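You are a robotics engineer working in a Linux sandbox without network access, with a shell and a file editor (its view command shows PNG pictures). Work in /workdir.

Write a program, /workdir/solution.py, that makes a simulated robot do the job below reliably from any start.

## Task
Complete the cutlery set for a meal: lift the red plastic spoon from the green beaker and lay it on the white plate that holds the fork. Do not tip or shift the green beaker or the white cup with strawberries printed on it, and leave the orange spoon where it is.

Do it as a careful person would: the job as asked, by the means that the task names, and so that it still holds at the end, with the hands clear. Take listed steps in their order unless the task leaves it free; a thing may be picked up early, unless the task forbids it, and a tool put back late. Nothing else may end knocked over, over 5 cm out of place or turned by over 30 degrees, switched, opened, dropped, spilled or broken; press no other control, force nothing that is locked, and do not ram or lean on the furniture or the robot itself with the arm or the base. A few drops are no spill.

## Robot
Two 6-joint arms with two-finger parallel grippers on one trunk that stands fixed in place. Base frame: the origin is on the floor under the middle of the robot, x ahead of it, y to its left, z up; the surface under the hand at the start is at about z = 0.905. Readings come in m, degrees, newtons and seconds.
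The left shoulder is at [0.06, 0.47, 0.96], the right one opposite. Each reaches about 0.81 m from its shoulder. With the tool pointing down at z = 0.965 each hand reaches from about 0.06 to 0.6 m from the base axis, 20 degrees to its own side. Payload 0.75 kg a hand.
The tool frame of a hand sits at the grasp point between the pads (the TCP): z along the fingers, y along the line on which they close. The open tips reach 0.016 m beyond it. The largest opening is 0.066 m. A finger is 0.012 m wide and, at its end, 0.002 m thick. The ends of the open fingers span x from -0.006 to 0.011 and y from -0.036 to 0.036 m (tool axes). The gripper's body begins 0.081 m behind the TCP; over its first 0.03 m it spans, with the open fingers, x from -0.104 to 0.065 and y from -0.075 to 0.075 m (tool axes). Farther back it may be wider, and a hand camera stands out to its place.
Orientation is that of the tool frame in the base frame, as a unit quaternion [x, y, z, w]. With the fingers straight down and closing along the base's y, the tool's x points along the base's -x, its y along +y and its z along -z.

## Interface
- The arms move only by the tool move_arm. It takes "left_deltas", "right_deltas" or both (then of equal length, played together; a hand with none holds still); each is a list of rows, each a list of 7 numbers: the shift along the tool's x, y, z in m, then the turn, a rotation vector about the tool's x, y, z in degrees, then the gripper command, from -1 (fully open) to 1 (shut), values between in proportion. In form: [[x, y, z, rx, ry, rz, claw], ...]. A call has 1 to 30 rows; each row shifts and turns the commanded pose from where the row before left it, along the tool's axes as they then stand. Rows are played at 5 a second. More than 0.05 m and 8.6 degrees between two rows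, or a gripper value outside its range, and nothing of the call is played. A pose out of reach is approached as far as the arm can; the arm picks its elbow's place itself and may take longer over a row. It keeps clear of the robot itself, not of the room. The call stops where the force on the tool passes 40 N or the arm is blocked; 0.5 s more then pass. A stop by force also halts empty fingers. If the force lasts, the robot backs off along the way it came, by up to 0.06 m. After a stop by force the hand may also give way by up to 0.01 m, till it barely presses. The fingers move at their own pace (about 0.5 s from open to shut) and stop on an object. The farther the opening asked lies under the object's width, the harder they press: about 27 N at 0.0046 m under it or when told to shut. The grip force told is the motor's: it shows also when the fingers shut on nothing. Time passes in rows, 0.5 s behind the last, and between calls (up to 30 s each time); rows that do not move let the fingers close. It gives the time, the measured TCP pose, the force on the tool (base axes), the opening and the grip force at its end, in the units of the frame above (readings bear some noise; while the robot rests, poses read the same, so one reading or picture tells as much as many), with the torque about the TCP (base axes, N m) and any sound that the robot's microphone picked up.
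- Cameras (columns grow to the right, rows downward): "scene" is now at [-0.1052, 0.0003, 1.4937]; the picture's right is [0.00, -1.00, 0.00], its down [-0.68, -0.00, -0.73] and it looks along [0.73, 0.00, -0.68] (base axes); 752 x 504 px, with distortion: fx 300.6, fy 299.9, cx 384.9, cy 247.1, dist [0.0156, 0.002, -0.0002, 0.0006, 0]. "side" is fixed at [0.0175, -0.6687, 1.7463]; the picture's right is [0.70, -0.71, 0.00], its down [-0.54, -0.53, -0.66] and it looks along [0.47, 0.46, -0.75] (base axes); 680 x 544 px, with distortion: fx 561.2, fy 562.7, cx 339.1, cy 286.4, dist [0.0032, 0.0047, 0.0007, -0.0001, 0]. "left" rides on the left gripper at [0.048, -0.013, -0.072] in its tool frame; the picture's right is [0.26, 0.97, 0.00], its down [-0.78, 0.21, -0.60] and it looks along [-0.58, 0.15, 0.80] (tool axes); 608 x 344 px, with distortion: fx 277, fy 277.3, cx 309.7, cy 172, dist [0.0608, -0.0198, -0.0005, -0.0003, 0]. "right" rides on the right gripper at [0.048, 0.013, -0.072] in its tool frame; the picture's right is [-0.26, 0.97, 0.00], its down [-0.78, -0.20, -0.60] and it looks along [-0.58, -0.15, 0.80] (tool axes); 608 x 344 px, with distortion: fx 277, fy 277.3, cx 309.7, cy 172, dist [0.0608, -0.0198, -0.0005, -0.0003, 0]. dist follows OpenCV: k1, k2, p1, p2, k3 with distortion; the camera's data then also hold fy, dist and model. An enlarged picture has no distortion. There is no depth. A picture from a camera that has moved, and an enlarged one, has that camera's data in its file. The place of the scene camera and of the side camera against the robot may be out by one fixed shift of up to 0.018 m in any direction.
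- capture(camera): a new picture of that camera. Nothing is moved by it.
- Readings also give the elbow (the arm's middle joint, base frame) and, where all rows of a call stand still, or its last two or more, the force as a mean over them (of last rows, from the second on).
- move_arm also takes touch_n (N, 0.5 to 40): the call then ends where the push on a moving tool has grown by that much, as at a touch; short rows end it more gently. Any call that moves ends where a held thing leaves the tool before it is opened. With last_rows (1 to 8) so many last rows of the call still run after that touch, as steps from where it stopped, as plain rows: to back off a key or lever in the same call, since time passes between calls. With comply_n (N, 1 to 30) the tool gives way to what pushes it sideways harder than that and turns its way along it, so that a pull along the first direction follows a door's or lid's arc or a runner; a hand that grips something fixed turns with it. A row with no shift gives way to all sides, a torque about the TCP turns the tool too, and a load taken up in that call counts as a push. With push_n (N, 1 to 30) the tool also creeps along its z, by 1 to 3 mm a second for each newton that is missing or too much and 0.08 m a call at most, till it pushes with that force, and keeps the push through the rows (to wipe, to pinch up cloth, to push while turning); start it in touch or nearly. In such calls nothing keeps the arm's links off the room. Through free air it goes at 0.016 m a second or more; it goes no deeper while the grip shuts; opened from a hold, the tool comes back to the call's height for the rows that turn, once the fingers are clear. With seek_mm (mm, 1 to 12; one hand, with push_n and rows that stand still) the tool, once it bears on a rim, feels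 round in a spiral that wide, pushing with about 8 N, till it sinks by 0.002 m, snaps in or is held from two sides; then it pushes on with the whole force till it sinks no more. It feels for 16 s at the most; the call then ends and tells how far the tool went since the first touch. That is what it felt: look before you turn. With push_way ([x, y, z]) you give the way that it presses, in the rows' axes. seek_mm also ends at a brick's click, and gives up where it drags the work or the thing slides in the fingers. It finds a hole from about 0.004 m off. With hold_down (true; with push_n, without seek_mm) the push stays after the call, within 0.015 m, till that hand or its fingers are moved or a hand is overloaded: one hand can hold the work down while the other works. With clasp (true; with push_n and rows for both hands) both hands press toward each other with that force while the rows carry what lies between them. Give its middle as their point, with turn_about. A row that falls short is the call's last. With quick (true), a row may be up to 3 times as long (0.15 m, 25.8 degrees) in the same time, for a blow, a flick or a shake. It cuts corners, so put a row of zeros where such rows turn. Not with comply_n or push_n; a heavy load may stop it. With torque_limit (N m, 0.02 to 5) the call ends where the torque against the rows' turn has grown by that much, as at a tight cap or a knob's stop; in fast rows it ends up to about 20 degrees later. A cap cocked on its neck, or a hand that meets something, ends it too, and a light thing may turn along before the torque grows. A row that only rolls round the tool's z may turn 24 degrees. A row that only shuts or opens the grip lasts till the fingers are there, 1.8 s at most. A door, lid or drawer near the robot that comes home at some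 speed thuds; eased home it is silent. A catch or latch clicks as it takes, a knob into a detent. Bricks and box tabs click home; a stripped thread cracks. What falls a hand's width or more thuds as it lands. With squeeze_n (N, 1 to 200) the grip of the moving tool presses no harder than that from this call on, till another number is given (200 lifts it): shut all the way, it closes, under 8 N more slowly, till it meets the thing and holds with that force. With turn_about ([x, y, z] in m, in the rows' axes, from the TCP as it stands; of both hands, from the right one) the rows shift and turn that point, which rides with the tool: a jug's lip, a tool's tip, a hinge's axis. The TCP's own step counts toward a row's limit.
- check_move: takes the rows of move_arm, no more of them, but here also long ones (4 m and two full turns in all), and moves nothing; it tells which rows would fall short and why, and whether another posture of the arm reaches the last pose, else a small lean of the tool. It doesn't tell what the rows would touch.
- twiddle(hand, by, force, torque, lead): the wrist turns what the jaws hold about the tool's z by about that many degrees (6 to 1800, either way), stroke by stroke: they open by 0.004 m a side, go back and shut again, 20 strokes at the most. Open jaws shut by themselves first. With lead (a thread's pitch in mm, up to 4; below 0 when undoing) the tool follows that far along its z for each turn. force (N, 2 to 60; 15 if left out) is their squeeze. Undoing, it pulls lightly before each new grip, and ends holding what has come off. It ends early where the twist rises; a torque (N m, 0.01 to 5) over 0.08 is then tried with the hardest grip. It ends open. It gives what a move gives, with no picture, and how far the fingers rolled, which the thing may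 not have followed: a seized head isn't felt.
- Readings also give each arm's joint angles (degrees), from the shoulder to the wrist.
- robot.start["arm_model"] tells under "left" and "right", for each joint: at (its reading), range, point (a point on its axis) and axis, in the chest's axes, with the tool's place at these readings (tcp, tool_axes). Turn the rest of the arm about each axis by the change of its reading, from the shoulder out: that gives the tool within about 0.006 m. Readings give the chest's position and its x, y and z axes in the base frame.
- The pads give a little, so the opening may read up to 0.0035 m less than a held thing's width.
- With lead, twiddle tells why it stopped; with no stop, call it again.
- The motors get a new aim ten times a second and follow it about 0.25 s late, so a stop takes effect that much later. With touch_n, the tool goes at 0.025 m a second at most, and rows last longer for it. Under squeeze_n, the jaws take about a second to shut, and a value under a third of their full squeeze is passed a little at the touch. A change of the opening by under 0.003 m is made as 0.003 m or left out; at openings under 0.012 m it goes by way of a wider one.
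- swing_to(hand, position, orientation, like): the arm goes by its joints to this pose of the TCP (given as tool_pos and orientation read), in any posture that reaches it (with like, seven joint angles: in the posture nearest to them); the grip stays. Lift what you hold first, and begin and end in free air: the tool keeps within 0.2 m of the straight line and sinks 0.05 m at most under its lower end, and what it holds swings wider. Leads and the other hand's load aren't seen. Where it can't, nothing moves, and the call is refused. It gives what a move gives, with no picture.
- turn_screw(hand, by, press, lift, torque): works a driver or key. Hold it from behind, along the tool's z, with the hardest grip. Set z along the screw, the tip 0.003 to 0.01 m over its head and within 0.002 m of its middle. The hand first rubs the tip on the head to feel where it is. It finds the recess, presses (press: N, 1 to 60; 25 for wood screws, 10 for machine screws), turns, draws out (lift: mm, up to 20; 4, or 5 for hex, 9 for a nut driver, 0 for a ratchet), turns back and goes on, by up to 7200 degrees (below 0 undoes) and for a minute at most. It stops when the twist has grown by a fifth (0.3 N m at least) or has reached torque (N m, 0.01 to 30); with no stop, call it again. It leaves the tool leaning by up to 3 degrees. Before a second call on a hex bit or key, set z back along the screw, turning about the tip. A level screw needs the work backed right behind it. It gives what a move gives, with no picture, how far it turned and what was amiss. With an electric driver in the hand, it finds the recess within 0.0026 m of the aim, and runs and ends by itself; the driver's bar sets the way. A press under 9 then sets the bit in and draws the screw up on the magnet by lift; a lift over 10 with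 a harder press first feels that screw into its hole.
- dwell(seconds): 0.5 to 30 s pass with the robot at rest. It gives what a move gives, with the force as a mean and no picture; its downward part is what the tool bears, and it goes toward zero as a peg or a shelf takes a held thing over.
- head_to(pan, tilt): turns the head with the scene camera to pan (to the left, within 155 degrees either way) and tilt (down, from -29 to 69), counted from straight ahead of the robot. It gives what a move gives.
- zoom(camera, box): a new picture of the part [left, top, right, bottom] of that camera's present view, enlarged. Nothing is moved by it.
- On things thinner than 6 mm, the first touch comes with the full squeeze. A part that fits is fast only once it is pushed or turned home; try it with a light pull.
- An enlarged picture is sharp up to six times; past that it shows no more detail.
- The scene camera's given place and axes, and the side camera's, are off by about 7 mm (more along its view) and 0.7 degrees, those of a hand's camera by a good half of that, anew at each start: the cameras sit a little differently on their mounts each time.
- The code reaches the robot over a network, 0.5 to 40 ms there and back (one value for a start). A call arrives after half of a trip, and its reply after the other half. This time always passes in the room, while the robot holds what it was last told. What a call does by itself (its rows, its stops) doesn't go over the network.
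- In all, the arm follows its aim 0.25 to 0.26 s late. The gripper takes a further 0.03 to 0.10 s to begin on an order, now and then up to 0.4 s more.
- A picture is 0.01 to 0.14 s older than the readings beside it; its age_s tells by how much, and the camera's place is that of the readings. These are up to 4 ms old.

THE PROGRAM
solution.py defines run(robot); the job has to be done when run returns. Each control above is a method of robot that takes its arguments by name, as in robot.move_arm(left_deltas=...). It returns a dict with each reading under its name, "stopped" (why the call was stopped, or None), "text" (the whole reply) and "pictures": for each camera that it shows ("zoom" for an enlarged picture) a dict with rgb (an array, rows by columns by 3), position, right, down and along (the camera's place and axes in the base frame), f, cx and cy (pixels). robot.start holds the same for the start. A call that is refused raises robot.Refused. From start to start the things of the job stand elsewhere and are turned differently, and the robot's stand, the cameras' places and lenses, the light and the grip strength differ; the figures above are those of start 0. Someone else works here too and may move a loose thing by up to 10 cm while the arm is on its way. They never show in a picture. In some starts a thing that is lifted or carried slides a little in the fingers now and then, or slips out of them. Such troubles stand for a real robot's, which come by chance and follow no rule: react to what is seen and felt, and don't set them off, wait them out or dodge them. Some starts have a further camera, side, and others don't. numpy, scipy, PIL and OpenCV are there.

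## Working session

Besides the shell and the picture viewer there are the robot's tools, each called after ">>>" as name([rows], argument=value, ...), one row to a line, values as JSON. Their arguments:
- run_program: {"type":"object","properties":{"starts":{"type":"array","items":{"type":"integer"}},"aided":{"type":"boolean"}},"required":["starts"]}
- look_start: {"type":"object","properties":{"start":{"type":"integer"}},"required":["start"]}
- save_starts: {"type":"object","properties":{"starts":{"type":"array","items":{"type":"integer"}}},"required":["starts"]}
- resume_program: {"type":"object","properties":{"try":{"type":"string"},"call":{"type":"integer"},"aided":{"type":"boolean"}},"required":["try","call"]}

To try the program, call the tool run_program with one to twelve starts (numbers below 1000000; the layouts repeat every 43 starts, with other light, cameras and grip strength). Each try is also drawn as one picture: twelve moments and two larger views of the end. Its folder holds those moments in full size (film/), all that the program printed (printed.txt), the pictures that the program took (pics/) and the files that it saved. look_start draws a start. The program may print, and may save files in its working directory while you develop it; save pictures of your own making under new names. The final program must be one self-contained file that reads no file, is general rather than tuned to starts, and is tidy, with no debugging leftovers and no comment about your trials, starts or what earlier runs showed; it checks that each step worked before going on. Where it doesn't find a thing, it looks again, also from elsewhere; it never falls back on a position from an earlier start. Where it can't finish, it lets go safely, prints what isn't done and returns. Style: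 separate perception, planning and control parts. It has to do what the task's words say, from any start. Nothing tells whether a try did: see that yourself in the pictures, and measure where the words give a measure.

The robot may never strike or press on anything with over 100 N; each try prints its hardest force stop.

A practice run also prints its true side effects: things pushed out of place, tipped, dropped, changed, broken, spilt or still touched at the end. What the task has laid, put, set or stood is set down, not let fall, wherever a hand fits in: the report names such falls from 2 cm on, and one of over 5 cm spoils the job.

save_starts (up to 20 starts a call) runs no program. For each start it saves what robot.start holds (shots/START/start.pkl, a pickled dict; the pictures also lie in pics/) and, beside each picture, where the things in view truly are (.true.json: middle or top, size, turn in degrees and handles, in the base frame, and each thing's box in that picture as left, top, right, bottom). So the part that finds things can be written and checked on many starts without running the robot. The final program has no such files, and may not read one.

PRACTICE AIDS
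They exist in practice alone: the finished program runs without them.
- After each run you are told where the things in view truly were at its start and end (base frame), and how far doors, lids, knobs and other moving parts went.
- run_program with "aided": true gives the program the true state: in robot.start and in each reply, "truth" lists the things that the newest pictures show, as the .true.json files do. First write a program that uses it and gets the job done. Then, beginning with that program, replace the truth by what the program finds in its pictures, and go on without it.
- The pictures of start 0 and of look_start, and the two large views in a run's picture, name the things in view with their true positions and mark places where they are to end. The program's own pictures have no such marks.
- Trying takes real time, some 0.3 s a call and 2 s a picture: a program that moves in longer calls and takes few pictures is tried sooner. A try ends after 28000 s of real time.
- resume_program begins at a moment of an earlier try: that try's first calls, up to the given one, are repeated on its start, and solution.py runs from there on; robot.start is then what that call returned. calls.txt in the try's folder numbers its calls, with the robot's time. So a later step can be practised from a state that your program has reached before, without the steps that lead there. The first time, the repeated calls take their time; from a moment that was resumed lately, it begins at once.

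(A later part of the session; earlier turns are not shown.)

```bash
cd /workdir && ls && ls dev dev/src runs && wc -l dev/src/* && cat dev/build.py && cat dev/src/a_head.py
```

```text
dev
pics
runs
shots
solution.py
start0
dev:
build.py
cal1.pkl
cal1.py
cal2.py
cal3.py
dbg.py
e1.py
e2.py
e3.py
e4.py
ex2.py
ex3.py
ex4.py
kin.py
m1.png
m2.png
main.py
mont.py
plan1.py
src
summ.py
t1.py
t2.py
t3.py
t4.py
t5.py
t6.py
tile.py
tmp
truth.py

dev/src:
a_head.py
b_perc.py
c_plan.py
d_ctl.py

runs:
004_start0
005_start0
005_start7
006_start0
006_start7
007_start1
007_start14
007_start19
007_start2
007_start20
007_start21
007_start24
007_start31
007_start38
007_start41
007_start5
007_start8
008_start6
008_start7
009_start19
009_start20
009_start21
009_start22
009_start5
009_start8
  162 dev/src/a_head.py
  405 dev/src/b_perc.py
  354 dev/src/c_plan.py
  400 dev/src/d_ctl.py
 1321 total
import glob,sys
src=''.join(open(f).read() for f in sorted(glob.glob('/workdir/dev/src/[a-y]_*.py')))
open('/workdir/dev/main.py','w').write(src.rstrip()+'\n')
if len(sys.argv)>1:
    tail=''.join(open('/workdir/dev/'+f).read() for f in sys.argv[1:] if f!='clean')
    open('/workdir/solution.py','w').write(src.rstrip()+'\n'+('\n\n'+tail if tail else ''))
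"""Lift the red spoon off the green beaker and lay it on the plate, beside the fork.

Perception fits outlines of the things to pictures; planning samples grasps, hand-overs
and places and checks them for reach and clearance; control drives the soft arms by joint
targets and corrects them by the hand cameras. Poses are 4x4 matrices, in m and radians.
"""
from dataclasses import dataclass, replace
from itertools import product

import cv2
import numpy as np
from scipy.ndimage import map_coordinates
from scipy.spatial.transform import Rotation

DEG = np.pi / 180
COUNTER_Z = 0.905


class Setback(Exception):
    """A step did not work out; the job has to be looked at anew."""


# ======================================================================================
# Geometry and the shapes of things
# ======================================================================================

def shift(x=0.0, y=0.0, z=0.0):
    """Translations; like all that follows, it takes arrays of values as well."""
    p = np.stack(np.broadcast_arrays(x, y, z), -1)
    pose = np.tile(np.eye(4), p.shape[:-1] + (1, 1))
    pose[..., :3, 3] = p
    return pose


def turn(axis, angle):
    i, j = {'x': (1, 2), 'y': (2, 0), 'z': (0, 1)}[axis]
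    pose = np.tile(np.eye(4), np.shape(angle) + (1, 1))
    pose[..., i, i] = pose[..., j, j] = np.cos(angle)
    pose[..., j, i] = np.sin(angle)
    pose[..., i, j] = -np.sin(angle)
    return pose


def motion(twist):
    """The pose for a shift and a rotation vector."""
    pose = shift(*twist[:3])
    pose[:3, :3] = Rotation.from_rotvec(twist[3:]).as_matrix()
    return pose


def twist_of(pose):
    return np.r_[pose[:3, 3], Rotation.from_matrix(pose[:3, :3]).as_rotvec()]


inverse = np.linalg.inv


def carry(pose, points):
    return np.asarray(points) @ np.swapaxes(pose[..., :3, :3], -1, -2) + pose[..., None, :3, 3]


def combos(*values):
    """All combinations of the values, as one flat array for each argument."""
    return [a.ravel() for a in np.meshgrid(*values, indexing='ij')]


def spread(xy, yaw, tilt=None, z=0.0):
    """Standard deviations of a pose: shift along and turn about its x, y and z."""
    tilt = 0.0 if tilt is None else tilt
    return np.maximum([xy, xy, z, tilt * DEG, tilt * DEG, yaw * DEG], 1e-5)


def ring(rx, z, ry=None, x=0.0, count=48):
    a = np.linspace(0, 2 * np.pi, count, endpoint=False)
    return np.c_[x + rx * np.cos(a), (ry or rx) * np.sin(a), np.full(count, z)]


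@dataclass
class Thing:
    """Convex pieces of one colour, with a pose and how well that is known."""
    colour: str
    pieces: list
    pose: np.ndarray = None
    sigma: np.ndarray = None

    def at(self, pose, sigma=None):
        return replace(self, pose=pose, sigma=spread(0, 0) if sigma is None else sigma)

    @property
    def place(self):
        return self.pose[:3, 3]

    @property
    def points(self):
        return carry(self.pose, np.vstack(self.pieces))


# The spoon's x runs from the bowl to the handle's end, its z out of the bowl's hollow.
SPOON_END, BOWL_X, BOWL_LENGTH, BOWL_WIDTH = 0.073, -0.052, 0.023, 0.015
HANDLE_X, HANDLE_WIDTH = (-0.031, 0.0673, 0.0712, SPOON_END), (0.0036, 0.0076, 0.0061, 0.0027)
HANDLE_Z = (-0.0013, 0.0002)
SPOON = Thing('red', [
    np.vstack([ring(k * BOWL_LENGTH, z, k * BOWL_WIDTH, BOWL_X, 32)
               for k, z in ((1, 0.0047), (0.75, 0.0), (0.3, -0.003))]),
    np.array([(x, side * w, z) for x, w in zip(HANDLE_X, HANDLE_WIDTH)
              for side in (1, -1) for z in HANDLE_Z])])
BEAKER_RADIUS, BEAKER_HEIGHT = 0.0346, 0.085
BEAKER = Thing('green', [np.vstack([ring(BEAKER_RADIUS, BEAKER_HEIGHT), ring(0.0266, 0.0)])])
CUP_RADIUS, CUP_HEIGHT = 0.049, 0.1
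CUP = Thing('white', [np.vstack([ring(CUP_RADIUS, CUP_HEIGHT), ring(0.047, 0.012), ring(0.04, 0.0)])])
ORANGE_SPOON = np.array([[0.036, 0, 0.09], [0.058, 0, 0.141]])  # its free end, in the cup's frame
PLATE_RADIUS, PLATE_FLOOR, PLATE_HEIGHT = 0.125, 0.005, 0.019
PLATE = Thing('white', [np.vstack([ring(PLATE_RADIUS, PLATE_HEIGHT, count=96), ring(0.07, 0.0)])])

FULL_OPENING, FINGER_END = 0.066, 0.016


def finger(opening, side, depths):
    """Corners of a finger's cross-sections, in the tool frame."""
    corners = []
    for z in depths:
        low, high, thick = (np.interp(z, (-0.081, -0.05, -0.02, FINGER_END), v) for v in (
            (-0.018, -0.028, -0.012, -0.002), (0.014, 0.022, 0.015, 0.009), (0.028, 0.028, 0.02, 0.001)))
        corners += product((low, (low + high) / 2, high),
                           (side * opening / 2, side * (opening / 2 + thick)), (z,))
    return np.array(corners)


def finger_pieces(opening):
    return [finger(opening, side, depths) for side in (1, -1)
            for depths in ((FINGER_END, -0.02), (-0.02, -0.06))]


def finger_edge(opening, side):
    """The line round a fingertip that the hand camera sees."""
    return (np.array([[0.015, 0.02, -0.02], [0.0089, 0.0002, FINGER_END], [-0.0014, 0.0001, FINGER_END],
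                      [-0.0139, 0.0034, -0.02]]) + (0, opening / 2, 0)) * (1, side, 1)


def hand_boxes(side, opening):
    """Boxes (low corner, high corner) that enclose a gripper: its body, then its fingers."""
    camera_y = sorted((0, 0.028 if side == 'right' else -0.028))
    boxes = [((-0.03, -0.075, -0.111), (0.03, 0.075, -0.081)),
             ((0.036, camera_y[0], -0.095), (0.065, camera_y[1], -0.064)),
             ((-0.11, -0.022, -0.135), (-0.06, 0.022, -0.09)),
             ((-0.06, -0.035, -0.16), (0.06, 0.035, -0.1)),
             ((-0.03, -0.03, -0.24), (0.03, 0.03, -0.16))]
    cuts = (-0.081, -0.05, -0.032, -0.018, -0.008, 0, 0.006, 0.012, FINGER_END)
    for (back, front), sign in product(zip(cuts, cuts[1:]), (1, -1)):
        section = finger(opening, sign, [(back + front) / 2])
        boxes.append(((*section.min(0)[:2], back), (*section.max(0)[:2], front)))
    return np.array(boxes)


BODY_BOXES = 5


def points_of(boxes, step=0.026):
    return np.vstack([np.stack(combos(*(np.linspace(a, b, int((b - a) / step) + 2)
                                        for a, b in zip(*box))), -1) for box in boxes])
```

```bash
cd /workdir && cat dev/src/b_perc.py
```

```text
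# ======================================================================================
# Perception
# ======================================================================================

def ramp(value, low, high):
    return np.clip((value - low) / (high - low), 0, 1)


class View:
    """A picture with its camera, split into how much each pixel looks like each colour."""

    def __init__(self, picture):
        self.origin = np.array(picture['position'], float)
        self.axes = np.array([picture['right'], picture['down'], picture['along']], float)
        self.focal = np.array([picture['f'], picture.get('fy', picture['f'])])
        self.centre = np.array([picture['cx'], picture['cy']]) - 0.5
        self.distortion = list(picture.get('dist', (0, 0)))[:2]
        self.size = np.array(picture['rgb'].shape[1::-1])
        rgb = cv2.GaussianBlur(np.asarray(picture['rgb'], np.float32), (0, 0), 0.8) + 1
        tints = (rgb / rgb.mean(2, keepdims=True))[::4, ::4].reshape(-1, 3)
        cast = np.median(np.vstack([tints[np.ptp(tints, axis=1) < 0.25], np.ones((1, 3), np.float32)]), 0)
        r, g, b = np.moveaxis(rgb / cast, 2, 0)
        grey = np.minimum(np.minimum(r, g), b)
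        yellow = np.maximum(g - b, 0)
        self.likeness = {
            'red': ramp((r - g - 1.5 * yellow) / (r + 20), 0.07, 0.27),
            'green': ramp((g - np.maximum(r, b) - 0.7 * np.maximum(r - b, 0)) / (g + 20), 0.1, 0.3),
            'orange': ramp((r - g) / (r + 20), 0.2, 0.35) * ramp(yellow / (r + 20), 0.08, 0.18),
            'white': ramp(grey / np.percentile(grey, 97), 0.35, 0.6)}
        # Edges are placed on plain channel sums, in which blur does not move them.
        self.signal = {'red': r - g, 'green': g - (r + b) / 2, 'white': (r + g + b) / 3}

    def moved(self, pose):
        """Moves the camera rigidly, to set its place right."""
        self.origin, self.axes = carry(pose, [self.origin])[0], self.axes @ pose[:3, :3].T
        return self

    def project(self, points):
        p = (points - self.origin) @ self.axes.T
        xy = p[..., :2] / np.maximum(p[..., 2:], 0.02)
        r2 = np.minimum((xy ** 2).sum(-1, keepdims=True), 2.0)
        k1, k2 = self.distortion
        return self.centre + self.focal * xy * (1 + r2 * (k1 + r2 * k2))

    def cast_to(self, pixels, z):
        """Where the rays of these pixels meet the level z (distortion left aside)."""
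        rays = np.c_[(pixels - self.centre) / self.focal, np.ones(len(pixels))] @ self.axes
        return self.origin + rays * (z - self.origin[2]) / np.minimum(rays[:, 2:], -1e-3)

    def shows(self, pixels, margin=0):
        return ((pixels >= margin) & (pixels <= self.size - 1 - margin)).all(-1)

    @staticmethod
    def sample(image, pixels):
        return map_coordinates(image, [pixels[..., 1], pixels[..., 0]], order=1)

    def share(self, colour, poses, points):
        """For each pose, the share of its points that fall on the colour."""
        return self.sample(self.likeness[colour], self.project(carry(poses, points))).mean(-1)

    def seeds(self, colour, z, step):
        """Places in the work area at which the level z shows the colour."""
        v, u = np.nonzero(self.likeness[colour] > 0.6)
        places = np.unique(np.round(self.cast_to(np.c_[u, v], z)[:, :2] / step), axis=0) * step
        return places[((places > WORK_AREA[0]) & (places < WORK_AREA[1])).all(1)]

    def facing(self, places):
        """Poses on the counter whose x points at the camera."""
        to_camera = self.origin[:2] - places
        return shift(*places.T, COUNTER_Z) @ turn('z', np.arctan2(*to_camera.T[::-1]))


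WORK_AREA = np.array([[0.28, -0.58], [0.88, 0.48]])


# ---- Fitting outlines ---------------------------------------------------------------

def hull_of(pixels):
    return cv2.convexHull(pixels.astype(np.float32), returnPoints=False)[:, 0]


def outward(edges):
    return np.c_[edges[:, 1], -edges[:, 0]] / np.maximum(np.hypot(*edges.T), 1e-9)[:, None]


def outside_by(polygon, pixels):
    normals = outward(np.roll(polygon, -1, 0) - polygon)
    return (pixels @ normals.T - (polygon * normals).sum(1)).max(-1)


def outlines(view, things, covers):
    """For each thing, points on its visible outline and their normals in the picture.

    Things come nearest first; covers are point sets that hide what lies behind them.
    """
    def polygon(points):
        pixels = view.project(points)
        order = hull_of(pixels)
        return points[order], pixels[order]

    hiding = [(polygon(points)[1], 4.0) for points in covers]
    result = []
    for thing in things:
        hulls = [polygon(carry(thing.pose, piece)) for piece in thing.pieces]
        points, normals = [], []
        for corners, pixels in hulls:
            edges = np.roll(pixels, -1, 0) - pixels
            run = np.r_[0, np.cumsum(np.hypot(*edges.T))]
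            spacing = np.clip(run[-1] / 80, 2.0, 8.0)
            along = np.interp(np.arange(0, run[-1], spacing), run, np.arange(len(run)))
            k = np.minimum(along.astype(int), len(edges) - 1)
            p = corners[k] + (along - k)[:, None] * (np.roll(corners, -1, 0) - corners)[k]
            seen = view.project(p)
            free = view.shows(seen, 4) & ((p - view.origin) @ view.axes[2] > 0.03)
            for other, margin in hiding + [(h[1], 1.0) for h in hulls if h[1] is not pixels]:
                free &= outside_by(other, seen) > margin
            points.append(p[free])
            normals.append(outward(edges)[k][free])
        hiding += [(h[1], 3.0) for h in hulls]
        result.append((np.vstack(points), np.vstack(normals)))
    return result


def best_slide(view, things, lines, reach):
    """The shift in the picture that lays the outlines best on borders of their colours."""
    steps = np.arange(-reach, reach + 1, 3.0)
    slides = np.stack(combos(steps, steps), -1)
    score = np.zeros(len(slides))
    for thing, (points, normals) in zip(things, lines):
        likeness = cv2.GaussianBlur(view.likeness[thing.colour], (0, 0), 2.0)
        pixels = view.project(points[::2]) + slides[:, None]
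        inner, outer = pixels - 4 * normals[::2], pixels + 6 * normals[::2]
        score += ((view.sample(likeness, inner) - view.sample(likeness, outer))
                  * view.shows(outer)).sum(1)
    return slides[np.argmax(score * (1 - 0.2 * (slides ** 2).sum(1) / reach ** 2))]


def find_edges(view, colour, pixels, normals, reach):
    """How far along each normal the colour ends, and whether it ends there at all."""
    steps = np.arange(-reach - 3, reach + 3.1, 0.5)
    line = pixels[:, None] + steps[:, None] * normals[:, None]
    signal, likeness = view.sample(view.signal[colour], line), view.sample(view.likeness[colour], line)
    drop = signal[:, 4:-8] - signal[:, 8:-4]
    border = (np.maximum(likeness[:, :-12], likeness[:, 3:-9]) - likeness[:, 12:]) * view.shows(line[:, 12:])
    steps = steps[6:-6]
    crest = (drop > 4) & (drop >= np.roll(drop, 1, 1)) & (drop >= np.roll(drop, -1, 1))
    score = crest * np.sqrt(np.abs(drop)) * ramp(border, 0.1, 0.4) / (1 + (steps / reach) ** 2)
    rows, peak = np.arange(len(pixels)), np.clip(score.argmax(1), 1, len(steps) - 2)
    before, top, after = (drop[rows, peak + k] for k in (-1, 0, 1))
    fine = np.clip((after - before) / np.maximum(2 * (2 * top - before - after), 1e-6), -1, 1)
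    return steps[peak] + 0.5 * fine, score[rows, peak] > 1


@dataclass
class Fit:
    things: list
    correction: np.ndarray  # takes the camera from where it is read to where it is
    quality: list           # for each thing, the share of its visible outline that was met
    seen: list              # for each thing, the number of outline points in view

    @property
    def match(self):
        return np.dot(self.quality, self.seen) / max(sum(self.seen), 20)


def fit_outlines(view, things, mount, mount_sigma, reach, covers=(), start=0.0):
    """Moves the things and the camera, each within its sigma, till the outlines match.

    The camera moves with the frame mount; reach is the largest miss expected, in pixels.
    """
    sigma = np.concatenate([mount_sigma] + [thing.sigma for thing in things])
    state = np.zeros((len(things) + 1, 6))
    state[0] = start

    def current():
        correction = mount @ motion(state[0]) @ inverse(mount)
        poses = [thing.pose @ motion(x) for thing, x in zip(things, state[1:])]
        return correction, poses, [t.at(inverse(correction) @ p) for t, p in zip(things, poses)]

    def lever(frame, points, pull):
        return np.c_[pull @ frame[:3, :3], np.cross(points - frame[:3, 3], pull) @ frame[:3, :3]]

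    slide = best_slide(view, things, outlines(view, things, covers), reach) if reach > 8 else 0.0
    for search in np.clip(reach * np.array([.4, .4, .25, .25, .15, .1, .06, 0, 0, 0]), 3, 24).round():
        correction, poses, apparent = current()
        rows, misses, quality, seen = [], [], [], []
        for k, (points, normals) in enumerate(outlines(view, apparent, covers)):
            pixels = view.project(points)
            miss, found = find_edges(view, things[k].colour, pixels + slide, normals, search)
            pull = np.stack([((view.project(points + 1e-4 * e) - pixels) * normals).sum(1) / 1e-4
                             for e in np.eye(3)], 1)
            row = np.zeros((len(points),) + state.shape)
            row[:, 0], row[:, k + 1] = -lever(mount, points, pull), lever(apparent[k].pose, points, pull)
            rows.append(row.reshape(len(points), state.size)[found])
            misses.append((miss + (slide * normals).sum(1))[found])
            quality.append((found & (np.abs(miss) < 2)).sum() / max(len(points), 1))
            seen.append(len(points))
        rows, misses, step = np.vstack(rows) * sigma, np.concatenate(misses), np.zeros(state.size)
        for scale in (None, search / 2, search / 3, search / 3):
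            weight = 1 / (1 + ((misses - rows @ step) / scale) ** 2) if scale else np.ones(len(misses))
            weighted = rows.T * weight / search ** 2
            step = np.linalg.solve(weighted @ rows + np.eye(state.size),
                                   weighted @ misses - state.ravel() / sigma)
        state += (step * sigma).reshape(state.shape)
        slide = 0.0
    correction, poses, _ = current()
    return Fit([t.at(p) for t, p in zip(things, poses)], correction, quality, seen)


def search_outlines(view, things, mount, mount_sigma, reach, covers):
    """Fits from several starts, each turned about the first thing, till one matches well."""
    centre = carry(inverse(mount), [things[0].place])[0]
    turns = np.random.default_rng(0).normal(size=(10, 3)) * mount_sigma[3:]
    best = None
    for rotation in np.vstack([np.zeros(3), turns]):
        fit = fit_outlines(view, things, mount, mount_sigma, reach, covers,
                           np.r_[np.cross(centre, rotation), rotation])
        best = fit if best is None or fit.match > best.match else best
        if best.match > 0.88:
            break
    return best


class CameraMount:
    """Learns how far a hand camera sits off its given place, from the fingertips it shows."""
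    ACROSS, ALONG = np.arange(-0.009, 0.0091, 0.0006), np.arange(-0.014, 0.0141, 0.002)

    def __init__(self):
        self.shifts = np.stack(combos(self.ACROSS, self.ACROSS, self.ALONG), -1)  # camera axes
        self.score = -0.003 * ((self.shifts / (0.003, 0.003, 0.005)) ** 2).sum(1)

    def learn(self, view, tool, opening):
        shade = np.log(view.signal['white'] + 25)
        points, normals = [], []
        for side in (1, -1):
            corners = carry(tool, finger_edge(opening, side))
            across = outward(np.diff(view.project(corners), axis=0))
            for k, share in enumerate((np.linspace(0.3, 0.93, 12), np.linspace(0.2, 0.8, 6),
                                       np.linspace(0.07, 0.7, 12))):
                points += list(corners[k] + share[:, None] * (corners[k + 1] - corners[k]))
                normals += [1.5 * across[k]] * len(share)
        pixels = view.project(np.array(points) - (self.shifts @ view.axes)[:, None])
        step = np.abs(view.sample(shade, pixels + normals) - view.sample(shade, pixels - normals))
        self.score += np.tanh(step / 0.6).mean(1)

    def set_right(self, view):
        weight = np.exp((self.score - self.score.max()) / (0.02 * self.score.max()))
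        return view.moved(shift(*(weight @ self.shifts / weight.sum() @ view.axes)))


# ---- Finding the things on the counter ----------------------------------------------

def refine(view, *things, height_sigma=0.002):
    """Fits things to a survey picture, whose camera may sit a little high or low."""
    return fit_outlines(view, things, shift(*view.origin), spread(0, 0, z=height_sigma), 8)


def wall_points(radius, heights, angles):
    a, z = combos(np.array(angles) * DEG, heights)
    return np.c_[radius * np.cos(a), radius * np.sin(a), z]


def find_beaker(view):
    places = view.seeds('green', COUNTER_Z + BEAKER_HEIGHT / 2, 0.004)
    if not len(places):
        return None
    poses, heights = view.facing(places), np.linspace(0.008, 0.075, 6)
    inner = np.vstack([wall_points(0.024, heights, (-80, -40, 0, 40, 80)), ring(0.027, 0.083, count=12)])
    outer = np.vstack([wall_points(0.04, heights, (-90, 90)), wall_points(0.036, [0], (-30, 0, 30))])
    score = view.share('green', poses, inner) - 0.7 * view.share('green', poses, outer)
    fit = refine(view, BEAKER.at(shift(*places[score.argmax()], COUNTER_Z), spread(0.01, 0)))
    return fit.things[0] if score.max() > 0.6 and fit.quality[0] > 0.5 else None


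def find_cup(view):
    """The white cup, by its two rows of prints; its x points where the orange spoon leans."""
    upper, lower = 0.068, 0.032
    berries = view.facing(view.seeds('red', COUNTER_Z + upper, 0.003))
    if not len(berries):
        return None
    poses = berries[:, None] @ turn('z', np.arange(-20, 21, 4) * DEG) @ shift(-CUP_RADIUS)
    poses, tall = poses.reshape(-1, 4, 4), np.array([-0.005, 0, 0.005])
    prints = np.vstack([wall_points(CUP_RADIUS, upper + tall, (-44, -40, -36, -4, 0, 4, 36, 40, 44)),
                        wall_points(CUP_RADIUS, lower + tall, (-60, -24, -20, -16, 16, 20, 24, 60))])
    gaps = np.vstack([wall_points(CUP_RADIUS, [upper, 0.053, 0.088], (-20, 20)),
                      wall_points(CUP_RADIUS, [lower, 0.05, 0.014], (-40, 0, 40))])
    score = (view.share('red', poses, prints) - view.share('red', poses, gaps)
             + 0.7 * view.share('white', poses, ring(CUP_RADIUS - 0.002, CUP_HEIGHT))
             - 0.3 * view.share('white', poses, ring(CUP_RADIUS + 0.007, CUP_HEIGHT)))
    if score.max() < 0.85:
        return None
    cup = CUP.at(poses[score.argmax()])
    yaws = cup.pose @ turn('z', np.arange(0, 360, 4) * DEG)
    rod = np.linspace(*ORANGE_SPOON, 12)
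    aside = 0.01 * view.axes[0]
    flanks = [view.share('orange', shift(*(side * aside)) @ yaws, rod) for side in (1, -1)]
    return cup.at(yaws[np.argmax(view.share('orange', yaws, rod) - 0.4 * sum(flanks))])


def find_plate(view):
    """The plate, with its x along the fork on it, and the fork's y.

    The plate's known size also sets the camera's height right for the other searches.
    """
    places = view.seeds('white', COUNTER_Z + PLATE_HEIGHT, 0.008)
    if not len(places):
        return None
    poses = shift(*places.T, COUNTER_Z)
    score = (view.share('white', poses, ring(PLATE_RADIUS - 0.012, PLATE_HEIGHT))
             - view.share('white', poses, ring(PLATE_RADIUS + 0.012, PLATE_HEIGHT)))
    fit = refine(view, PLATE.at(poses[score.argmax()], spread(0.01, 0)), height_sigma=0.012)
    if score.max() < 0.45 or fit.quality[0] < 0.4:
        return None
    plate = fit.things[0]
    view.moved(fit.correction)
    inside = np.zeros(view.size[::-1], np.uint8)
    border = view.project(carry(plate.pose, ring(PLATE_RADIUS - 0.008, PLATE_HEIGHT)))
    cv2.fillConvexPoly(inside, border.round().astype(np.int32), 1)
    inside[cv2.dilate(view.likeness['red'] + view.likeness['green'], np.ones((9, 9))) > 0.3] = 0
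    relief = cv2.morphologyEx(view.signal['white'], cv2.MORPH_GRADIENT, np.ones((5, 5)))
    relief = (ramp(relief, 10, 40) * inside).astype(np.float32)
    yaw, offset = combos(np.arange(-90, 90, 4) * DEG, np.arange(-0.1, 0.1, 0.004))
    lines = turn('z', yaw) @ shift(y=offset, z=0.012)
    strip = np.stack(combos(np.linspace(-0.12, 0.12, 40), (-0.005, 0, 0.005), [0]), -1)
    score = view.sample(relief, view.project(carry(plate.pose @ lines, strip))).mean(1)
    if score.max() < 0.1:
        return None
    return plate.at(plate.pose @ turn('z', yaw[score.argmax()])), offset[score.argmax()]


def spoon_contrast(view, poses):
    x = np.linspace(-0.025, 0.068, 12)
    bowl = ring(0.014, 0.002, 0.007, BOWL_X, 8)
    around = np.vstack([np.c_[x, side * np.full(12, 0.012), 0 * x] for side in (1, -1)]
                       + [ring(0.031, 0, 0.021, BOWL_X, 10)[1:], [[0.082, 0, 0]] * 3])
    inner = np.vstack([np.c_[x, 0 * x, 0 * x], bowl])
    return view.share('red', poses, inner) - view.share('red', poses, around)


def find_spoon(view, beaker, plate):
    """The red spoon, and what it rests on: 'rim', 'beaker' (inside it), 'plate' or 'counter'."""
    yaws = np.arange(0, 360, 5) * DEG

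    def lying(z, places):
        k, yaw = combos(np.arange(len(places)), yaws)
        return shift(*places[k].T, z) @ turn('z', yaw) @ shift(-BOWL_X)

    rim = COUNTER_Z + BEAKER_HEIGHT + 0.003
    bowls = view.seeds('red', rim, 0.004)
    yaw, steep, out = combos(yaws, np.arange(45, 70, 4) * DEG, (0, 0.004, 0.008))
    guesses = {
        'rim': lying(rim, bowls[np.hypot(*(bowls - beaker.place[:2]).T) < BEAKER_RADIUS + 0.01]),
        'counter': lying(COUNTER_Z + 0.005, view.seeds('red', COUNTER_Z + 0.005, 0.006)),
        'beaker': beaker.pose @ turn('z', yaw) @ shift(out - 0.022, 0, 0.005) @ turn('y', -steep)
        @ shift(SPOON_END)}
    best, best_quality = None, 0.55
    for support, poses in guesses.items():
        if not len(poses):
            continue
        pose = poses[spoon_contrast(view, poses).argmax()]
        if support == 'counter':
            on_plate = np.hypot(*(pose[:2, 3] - plate.place[:2])) < PLATE_RADIUS
            support = 'plate' if on_plate else support
            pose = shift(z=PLATE_FLOOR if on_plate else -0.002) @ pose
        loose = spread(0.006, 5, *{'rim': (0.5, 0.0005), 'counter': (1, 0.001)}.get(support, (4, 0.003)))
        fit = refine(view, SPOON.at(pose, loose), *([beaker.at(beaker.pose, spread(0.003, 0))]
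                                                    if support in ('rim', 'beaker') else []))
        if fit.quality[0] > best_quality:
            best, best_quality = (fit.things[0], support), fit.quality[0]
    return best


@dataclass
class Scene:
    plate: Thing = None
    fork_y: float = 0.0
    beaker: Thing = None
    cup: Thing = None
    spoon: Thing = None
    support: str = None

    def missing(self):
        return [name for name in ('plate', 'beaker', 'cup', 'spoon') if getattr(self, name) is None]

    def complete_from(self, view):
        """Looks in this view for whatever has not been found yet."""
        found = find_plate(view)
        if found and self.plate is None:
            self.plate, self.fork_y = found
        self.beaker = self.beaker or find_beaker(view)
        self.cup = self.cup or find_cup(view)
        if self.plate and self.beaker and not self.spoon:
            self.spoon, self.support = find_spoon(view, self.beaker, self.plate) or (None, None)

    def floor(self, points):
        """Height of the counter, or of the plate on it, under the points."""
        r = np.hypot(*np.moveaxis(points[..., :2] - self.plate.place[:2], -1, 0))
        return COUNTER_Z + np.interp(r, (0.075, PLATE_RADIUS - 0.01, PLATE_RADIUS, PLATE_RADIUS + 0.002),
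                                     (PLATE_FLOOR, PLATE_HEIGHT, PLATE_HEIGHT, 0))

    @property
    def fork(self):
        return carry(self.plate.pose, [[x, self.fork_y, 0.012] for x in (-PLATE_RADIUS, PLATE_RADIUS)])
```

```bash
cd /workdir && cat dev/src/c_plan.py
```

```text
# ======================================================================================
# Planning
# ======================================================================================

class Kinematics:
    """One arm: heading, shoulder, elbow, forearm roll, wrist pitch and tool roll."""
    UPPER_ARM, FOREARM, HAND = (0.0595, 0.3), 0.3, 0.1998
    SHOULDER_STEP = np.array([0, 1, 0, 0, 0, 0])

    def __init__(self, side):
        self.side, self.sign = side, 1 if side == 'right' else -1
        self.shoulder = np.array([0.06, -0.47 * self.sign, 0.9602])
        self.mirror = np.array([self.sign, 1, 1, self.sign, 1, self.sign])
        self.correction = np.eye(4)  # from the tool pose that is read to where the tool is seen to be

    def wrist(self, q):
        q = np.moveaxis(q, -1, 0)
        return (shift(*self.shoulder) @ turn('z', q[0]) @ turn('y', q[1])
                @ shift(self.UPPER_ARM[0], 0, self.UPPER_ARM[1]) @ turn('y', q[2]) @ shift(z=self.FOREARM))

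    def tool(self, q):
        return (self.correction @ self.wrist(q) @ turn('z', q[..., 3]) @ turn('y', q[..., 4])
                @ turn('z', q[..., 5]) @ shift(z=self.HAND))

    def forearm(self, q):
        """Points round the forearm."""
        return carry(self.wrist(q), np.vstack([ring(0.035, z, count=6) for z in np.arange(-0.3, 0, 0.05)]))

    def solve(self, tool):
        """Joint angles for tool poses; NaN where they are out of reach."""
        tool = inverse(self.correction) @ tool
        upper, offset = np.hypot(*self.UPPER_ARM), np.arctan2(*self.UPPER_ARM)
        x, y, z = np.moveaxis(tool[..., :3, 3] - self.HAND * tool[..., :3, 2] - self.shoulder, -1, 0)
        span, heading, lean = np.sqrt(x * x + y * y + z * z), np.arctan2(y, x), np.arctan2(np.hypot(x, y), z)
        with np.errstate(invalid='ignore'):
            shoulder = lean - offset - np.arccos((upper ** 2 + span ** 2 - self.FOREARM ** 2) / (2 * upper * span))
            forearm = lean + np.arccos((self.FOREARM ** 2 + span ** 2 - upper ** 2) / (2 * self.FOREARM * span))
        m = turn('y', -forearm) @ turn('z', -heading) @ tool
        return np.stack([heading, shoulder, forearm - shoulder, np.arctan2(m[..., 1, 2], m[..., 0, 2]),
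                         np.arccos(np.clip(m[..., 2, 2], -1, 1)), np.arctan2(m[..., 2, 1], -m[..., 2, 0])], -1)

    def raised(self, q, height):
        """The posture with the tool that much higher, by the shoulder alone."""
        radius = np.hypot(*(self.tool(q)[:2, 3] - self.shoulder[:2]))
        return q - self.SHOULDER_STEP * height / radius

    @staticmethod
    def strain(q):
        """A cost that grows near full stretch and the wrist's limits; infinite beyond them."""
        _, shoulder, elbow, twist, pitch, roll = np.moveaxis(q / DEG, -1, 0)
        pitch_limit = np.interp(np.abs(roll), (105, 125), (116, 96))
        allowed = ((shoulder < 67) & (elbow > 22) & (elbow < 150) & (np.abs(twist) < 155)
                   & (pitch > 8) & (pitch < pitch_limit) & (np.abs(roll) < 173))
        cost = ((excess(55 - elbow) / 16) ** 2 + (excess(25 - pitch) / 12) ** 2
                + (excess(pitch + 12 - pitch_limit) / 10) ** 2 + (excess(np.abs(roll) - 155) / 12) ** 2
                + (excess(np.abs(twist) - 125) / 20) ** 2 + (roll / 300) ** 2)
        return np.where(allowed, cost, np.inf)


def excess(value):
    return np.maximum(value, 0)


# ---- Clearance ----------------------------------------------------------------------

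def corner_distance(a, b):
    return np.hypot(excess(a), excess(b)) + np.minimum(np.maximum(a, b), 0)


def rod_distance(points, ends):
    axis = ends[1] - ends[0]
    along = np.clip((points - ends[0]) @ axis / (axis @ axis), 0, 1)
    return np.linalg.norm(points - ends[0] - along[..., None] * axis, axis=-1)


def box_distance(points, boxes):
    """For each set of points, the least distance to any of the boxes."""
    return np.min([np.linalg.norm(excess(np.maximum(low - points, points - high)), axis=-1).min(-1)
                   for low, high in boxes], 0)


def vessel_gap(scene, points):
    """Room between each set of points and the beaker, the cup and the orange spoon."""
    def radius(thing):
        return np.hypot(points[..., 0] - thing.place[0], points[..., 1] - thing.place[1])

    height, r = points[..., 2] - COUNTER_Z, radius(scene.beaker)
    mouth = np.minimum(np.hypot(excess(BEAKER_RADIUS - 0.003 - r), excess(height - BEAKER_HEIGHT)),
                       height - BEAKER_HEIGHT + 0.02)
    beaker = np.where(r < BEAKER_RADIUS, mouth, corner_distance(r - BEAKER_RADIUS, height - BEAKER_HEIGHT))
    cup = corner_distance(radius(scene.cup) - CUP_RADIUS, height - CUP_HEIGHT) - 0.01
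    orange = rod_distance(points, carry(scene.cup.pose, ORANGE_SPOON)) - 0.018
    return np.minimum(beaker, np.minimum(cup, orange)).min(-1)


def hand_gap(scene, side, tools, opening):
    """Room round a gripper. Only its fingertips may come down to the counter or the plate."""
    local = points_of(hand_boxes(side, opening))
    points = carry(tools, local)
    above = points[..., 2] - scene.floor(points) - np.interp(local[:, 2], (-0.06, 0), (0.018, -0.025))
    fork = rod_distance(points, scene.fork) - 0.012
    return np.minimum(vessel_gap(scene, points), np.minimum(above, fork).min(-1))


def crowding(gap, least, ample):
    """A cost for little room; infinite under the least."""
    return np.where(gap < least, np.inf, 1.5 * (excess(ample - gap) / (ample - least)) ** 2)


def free_gap(scene, kin, q, load=None, other=None):
    """Room round an arm in free air, with its load (points in the tool frame) and beside
    the other hand, given as (side, tool pose, further points)."""
    local = points_of(hand_boxes(kin.side, FULL_OPENING))
    local = local if load is None else np.vstack([local, load])
    points = np.concatenate([carry(kin.tool(q), local), kin.forearm(q)], -2)
    gap = points[..., 2].min(-1) - COUNTER_Z - PLATE_HEIGHT
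    if scene is not None:
        gap = np.minimum(gap, vessel_gap(scene, points))
    if other is not None:
        side, tool, further = other
        gap = np.minimum(gap, box_distance(carry(inverse(tool), points), hand_boxes(side, 0.012)))
        gap = np.minimum(gap, box_distance(carry(inverse(kin.tool(q)), further), hand_boxes(kin.side, FULL_OPENING)))
    return gap


def plan_route(kin, start, goal, gap_of):
    """Waypoints to the goal: up by the shoulder as far as needed, across, and down.

    A stretched arm is folded with the shoulder at rest, since the friction of both joints
    together would read as a collision.
    """
    def route(lift):
        first, last = kin.raised(start, lift), kin.raised(goal, lift)
        fold = min(goal[2], 60 * DEG) - start[2]
        if start[2] > 48 * DEG or fold < 8 * DEG:
            return [first, last, goal]
        folded = first + fold * np.array([0, -0.6, 1, 0, 0, 0])
        return [first + kin.SHOULDER_STEP * (folded[1] - first[1] - 3 * DEG), folded, last, goal]

    wanted, best, best_gap = min(0.04, gap_of(start) - 0.003, gap_of(goal) - 0.003), None, -np.inf
    for lift in np.arange(0, 0.25, 0.03):
        waypoints = route(lift)
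        gap = gap_of(np.vstack([np.linspace(a, b, 14) for a, b in zip([start] + waypoints, waypoints)])).min()
        if gap >= wanted:
            return waypoints
        if gap > best_gap:
            best, best_gap = waypoints, gap
    return best


# ---- Grasps -------------------------------------------------------------------------

GRASP_OPENING = 0.04
PINCH = np.array([0.003, 0, 0.007])  # where the spoon is to sit, in the tool frame


@dataclass
class Grasps:
    """Ways to pinch the spoon, given in its frame; one way or an array of them."""
    x: np.ndarray      # place along the spoon
    roll: np.ndarray   # about the handle; 0 pinches its edges, 90 degrees its faces
    lean: np.ndarray   # of the hand toward the handle's end
    flip: np.ndarray   # half a turn about the fingers
    skew: np.ndarray   # of the jaws against the spoon's length

    def __getitem__(self, k):
        return Grasps(self.x[k], self.roll[k], self.lean[k], self.flip[k], self.skew[k])

    def tool(self, back=0.0):
        """The tool in the spoon's frame, so far back along its way in."""
        height = np.where(self.x < HANDLE_X[0], 0.005, 0.0025 * np.abs(np.sin(self.roll)))
        lean = turn('y', self.lean / 2)
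        return (shift(self.x, 0, height) @ turn('z', self.skew) @ turn('x', -self.roll) @ lean @ shift(z=back)
                @ lean @ turn('x', np.pi) @ turn('z', self.flip) @ shift(*-PINCH))

    def squared(self):
        """The grasp as it ends up once the pads have turned the spoon flat against them."""
        return replace(self, roll=np.round(self.roll / (np.pi / 2)) * np.pi / 2, skew=0 * self.skew)

    def clears_spoon(self, side):
        return box_distance(carry(inverse(self.tool()), SPOON_AXIS),
                            hand_boxes(side, GRASP_OPENING)[:BODY_BOXES]) > 0.018


SPOON_AXIS = np.linspace((-SPOON_END, 0, 0), (SPOON_END, 0, 0), 15)


def all_grasps(places, rolls, skews=(0,), step=6):
    return Grasps(*combos(places, np.array(rolls) * DEG, np.arange(-54, 67, step) * DEG, (0, np.pi),
                          np.array(skews) * DEG))


def pick_options(scene, kin, table):
    """The cost of each grasp in the table for this arm."""
    tools = scene.spoon.pose @ table.tool()
    roll, lean = np.abs(table.roll) / DEG, table.lean / DEG
    cost = (kin.strain(kin.solve(tools)) + np.interp(roll, (0, 20, 45, 70, 90), (0, 0.3, 2.2, 1.3, 1.2))
            + (lean / 70) ** 2 + (table.skew / DEG / 18) ** 2
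            + 1.5 * (table.x < HANDLE_X[0]) + 0.3 * (table.x > 0.052))
    if kin.side == 'right':
        # The farther the hand leans off the spoon's free part, the more room the other has.
        openness = np.abs(lean + 600 * (table.x - 0.03)) + 25 * (roll > 45)
        cost += 1.2 + np.minimum((excess(52 - openness) / 18) ** 2, 1.5)
    else:
        cost += 1.2 * (roll > 45)
    chosen = np.argsort(cost)[:1500]
    chosen = chosen[np.isfinite(cost[chosen]) & table[chosen].clears_spoon(kin.side)]
    gap = np.full(len(cost), -1.0)
    gap[chosen] = np.min([hand_gap(scene, kin.side, scene.spoon.pose @ table[chosen].tool(back), GRASP_OPENING)
                          for back in (0, 0.03)], 0)
    return cost + crowding(gap, 0.0025, 0.018)


def plan_pick(scene, kins, tried=(), near=None):
    """The arm and the grasp with which to take the spoon from where it is.

    It shuns tool poses that were tried in vain and, if asked to, keeps near one.
    """
    if scene.support in ('rim', 'beaker'):
        tables = [all_grasps((-0.012, 0.012, 0.02, 0.03, 0.04, 0.05, 0.058), range(-90, 91, 6)),
                  all_grasps((-0.046, -0.04), (-6, 0, 6), range(-24, 25, 6), 3)]
    else:
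        tables = [all_grasps((BOWL_X, -0.01, 0.01, 0.03, 0.05), (0,))]
    options = []
    for kin, table in product(kins, tables):
        def angle_to(tool):
            turned = (inverse(tool) @ scene.spoon.pose @ table.tool())[:, :3, :3]
            return np.arccos(np.clip((np.trace(turned, axis1=1, axis2=2) - 1) / 2, -1, 1)) / DEG

        if near is not None:
            table = table[angle_to(near) < 25]
        cost = pick_options(scene, kin, table) + sum(1.2 * (angle_to(tool) < 30) for tool in tried)
        if np.isfinite(cost).any():
            options.append((cost.min(), kin, table[cost.argmin()]))
    if not options:
        raise Setback('no hand can reach the red spoon safely')
    return min(options, key=lambda option: option[0])[1:]


def in_sight(side, tools, points, opening):
    """The share of the points that the hand camera sees from each tool pose."""
    def picture(p):
        p = (p * (1, 1 if side == 'right' else -1, 1) - HAND_CAMERA) @ HAND_CAMERA_AXES.T
        return p[..., :2] / np.maximum(p[..., 2:], 0.01)

    seen = picture(carry(inverse(tools), points))
    share = ramp(1.05 - np.abs(seen[..., 0]), 0, 0.4) * ramp(0.6 - np.abs(seen[..., 1]), 0, 0.2)
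    for piece in map(picture, finger_pieces(opening)):
        share *= ramp(outside_by(piece[hull_of(piece)], seen), -0.04, 0.12)
    return share.mean(-1)


HAND_CAMERA = np.array([0.048, 0.013, -0.072])  # of the right hand; the left is its mirror image
HAND_CAMERA_AXES = np.array([[-0.26, 0.97, 0], [-0.78, -0.2, -0.6], [-0.58, -0.15, 0.8]])


def plan_look(kin, things, grasp, gap_of, seed):
    """A posture near that of the grasp, well clear of all, from which the things are seen."""
    spoon = things[0].pose
    backed = kin.solve(spoon @ grasp.tool(0.08))
    if not np.isfinite(backed).all():
        backed = kin.raised(kin.solve(spoon @ grasp.tool()), 0.08)
    scatter = np.array([3, 7, 14, 12, 16, 14]) * DEG
    q = backed + np.random.default_rng(seed).normal(size=(3000, 6)) * scatter
    tools = kin.tool(q)
    sights = np.vstack([carry(spoon, SPOON_AXIS)] + [thing.points[::12] for thing in things[1:]])
    camera = carry(inverse(spoon) @ tools, [HAND_CAMERA * (1, kin.sign, 1)])[:, 0]
    distance = np.linalg.norm(camera, axis=1)
    cost = (kin.strain(q) / 3 + 0.1 * (((q - backed) / scatter) ** 2).sum(1) + 12 * distance
            - 7 * in_sight(kin.side, tools, sights, FULL_OPENING)
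            - 3 * np.minimum(np.abs(camera[:, 2]) / distance, 0.6))
    chosen = np.argsort(cost)[:500]
    cost = cost[chosen] + crowding(gap_of(q[chosen]), 0.028, 0.05)
    return q[chosen[cost.argmin()]] if np.isfinite(cost.min()) else kin.raised(backed, 0.05)


# ---- Laying down and handing over ---------------------------------------------------

def plate_spots(scene, step=10):
    """Poses of the spoon on the plate and clear of the fork, with a cost for each."""
    x, y, yaw = combos(np.arange(-0.03, 0.031, 0.015), np.arange(-0.06, 0.061, 0.015), np.arange(0, 360, step) * DEG)
    poses = scene.plate.pose @ shift(x, y) @ turn('z', yaw)
    axis = carry(poses, SPOON_AXIS)
    edge = PLATE_RADIUS - np.linalg.norm(axis - scene.plate.place, axis=-1).max(-1)
    fork = np.abs(carry(inverse(scene.plate.pose), axis)[..., 1] - scene.fork_y).min(-1)
    cost = crowding(edge, 0.025, 0.05) + crowding(fork, 0.035, 0.06) + 0.8 * np.abs(np.sin(yaw))
    return poses[np.isfinite(cost)], cost[np.isfinite(cost)]


def counter_spots(scene):
    """Poses of the spoon on the bare counter to either side of the plate."""
    x, y, yaw = combos((-0.05, 0), (-0.3, -0.2, 0.18), np.arange(0, 360, 15) * DEG)
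    poses = shift(x, y) @ shift(*scene.plate.place) @ turn('z', yaw)
    axis = carry(poses, SPOON_AXIS)
    bare = (scene.floor(axis).max(-1) <= COUNTER_Z) & (vessel_gap(scene, axis) > 0.03)
    return poses[bare], np.zeros(bare.sum())


def plan_lay(scene, kin, grip, spots, thorough=True):
    """The cost and the tool pose at which the held spoon touches down on one of the spots."""
    poses, cost = spots
    pitches, rolls = ((-12, -4, 4), range(-60, 61, 15)) if thorough else ((-4,), (-52, 0, 52))
    k, pitch, roll = combos(np.arange(len(poses)), np.array(pitches) * DEG, np.array(rolls) * DEG)
    tilt = turn('y', pitch) @ turn('x', roll)
    lowest = np.vstack([np.vstack(SPOON.pieces)[::4]]
                       + [carry(inverse(grip), finger(0.012, side, [FINGER_END])) for side in (1, -1)])
    height = -carry(tilt, lowest)[..., 2].min(-1)
    tools = shift(z=scene.floor(poses[k, :3, 3]) - COUNTER_Z + height) @ poses[k] @ tilt @ inverse(grip)
    cost = (cost[k] + kin.strain(kin.solve(tools)) + crowding(0.022 - height, 0, 0.01)
            + (roll / DEG / 42) ** 2 + ((pitch / DEG + 4) / 14) ** 2)
    jaws = np.abs(tools[:, 2, 1])  # the sine of the jaws' slope
    cost += 2 * jaws ** 2 + np.where(jaws > 0.72, np.inf, 0)
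    chosen = np.argsort(cost)[:600 if thorough else 40]
    cost = cost[chosen] + crowding(hand_gap(scene, kin.side, tools[chosen], 0.03), 0.005, 0.02)
    return (cost.min(), tools[chosen[cost.argmin()]]) if len(cost) else (np.inf, None)


def taking_grasps(giver, grip, taker):
    """Grasps by which the taker keeps clear of the giver's hand, each with a cost."""
    for rolls, count in (((-20, -10, 0, 10, 20), 50), ((-100, -90, -80, 80, 90, 100), 30)):
        table = all_grasps(np.arange(-0.012, 0.061, 0.008), rolls, step=9)
        table = table[table.clears_spoon(taker.side) & (np.abs(table.lean) < 48 * DEG)]
        points = points_of(hand_boxes(taker.side, GRASP_OPENING))
        gap = np.min([box_distance(carry(grip @ table.tool(back), points), hand_boxes(giver.side, 0.012))
                      for back in (0, 0.035)], 0)
        cost = (crowding(gap, 0.008, 0.03) + ((table.roll - table.squared().roll) / DEG / 22) ** 2
                + (table.lean / DEG / 60) ** 2 - in_sight(taker.side, table.tool(0.03), SPOON_AXIS, GRASP_OPENING))
        yield from ((table[k], cost[k]) for k in np.argsort(cost)[:count] if np.isfinite(cost[k]))


def plan_hand_over(scene, giver, grip, taker, seed):
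    """The giver's posture and the taker's grasp for passing the spoon above the counter."""
    x, y, z, yaw, pitch, roll = np.random.default_rng(seed).uniform(
        (-0.08, -0.2, 0.1, -np.pi, -0.7, -1.2), (0.0, 0.02, 0.22, np.pi, 0.7, 1.2), (8000, 6)).T
    poses = shift(x, y, z) @ shift(*scene.plate.place) @ turn('z', yaw) @ turn('y', pitch) @ turn('x', roll)
    giving = giver.solve(poses @ inverse(grip))
    base = giver.strain(giving) + 2 * z + 0.5 * (pitch ** 2 + roll ** 2 / 2)
    usable = np.argsort(base)[:900]
    usable = usable[np.isfinite(base[usable])]
    room = free_gap(scene, giver, giving[usable], carry(grip, SPOON_AXIS))
    poses, giving, base = poses[usable], giving[usable], base[usable] + crowding(room, 0.035, 0.06)
    spots, options = plate_spots(scene, 20), []
    for grasp, cost in taking_grasps(giver, grip, taker):
        taking = taker.solve(poses @ grasp.tool())
        total = (base + cost + taker.strain(taking) + taker.strain(taker.solve(poses @ grasp.tool(0.05))) / 2
                 + min(plan_lay(scene, taker, inverse(grasp.squared().tool()), spots, False)[0], 8))
        options += [(total[j], giving[j], taking[j], grasp) for j in np.argsort(total)[:12] if np.isfinite(total[j])]
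    for _, give, take, grasp in sorted(options, key=lambda option: option[0]):
        forearms = np.linalg.norm(giver.forearm(give)[:, None] - taker.forearm(take), axis=-1).min()
        if forearms > 0.1 and free_gap(scene, taker, take) > 0.035:
            return give, grasp
    return None
```

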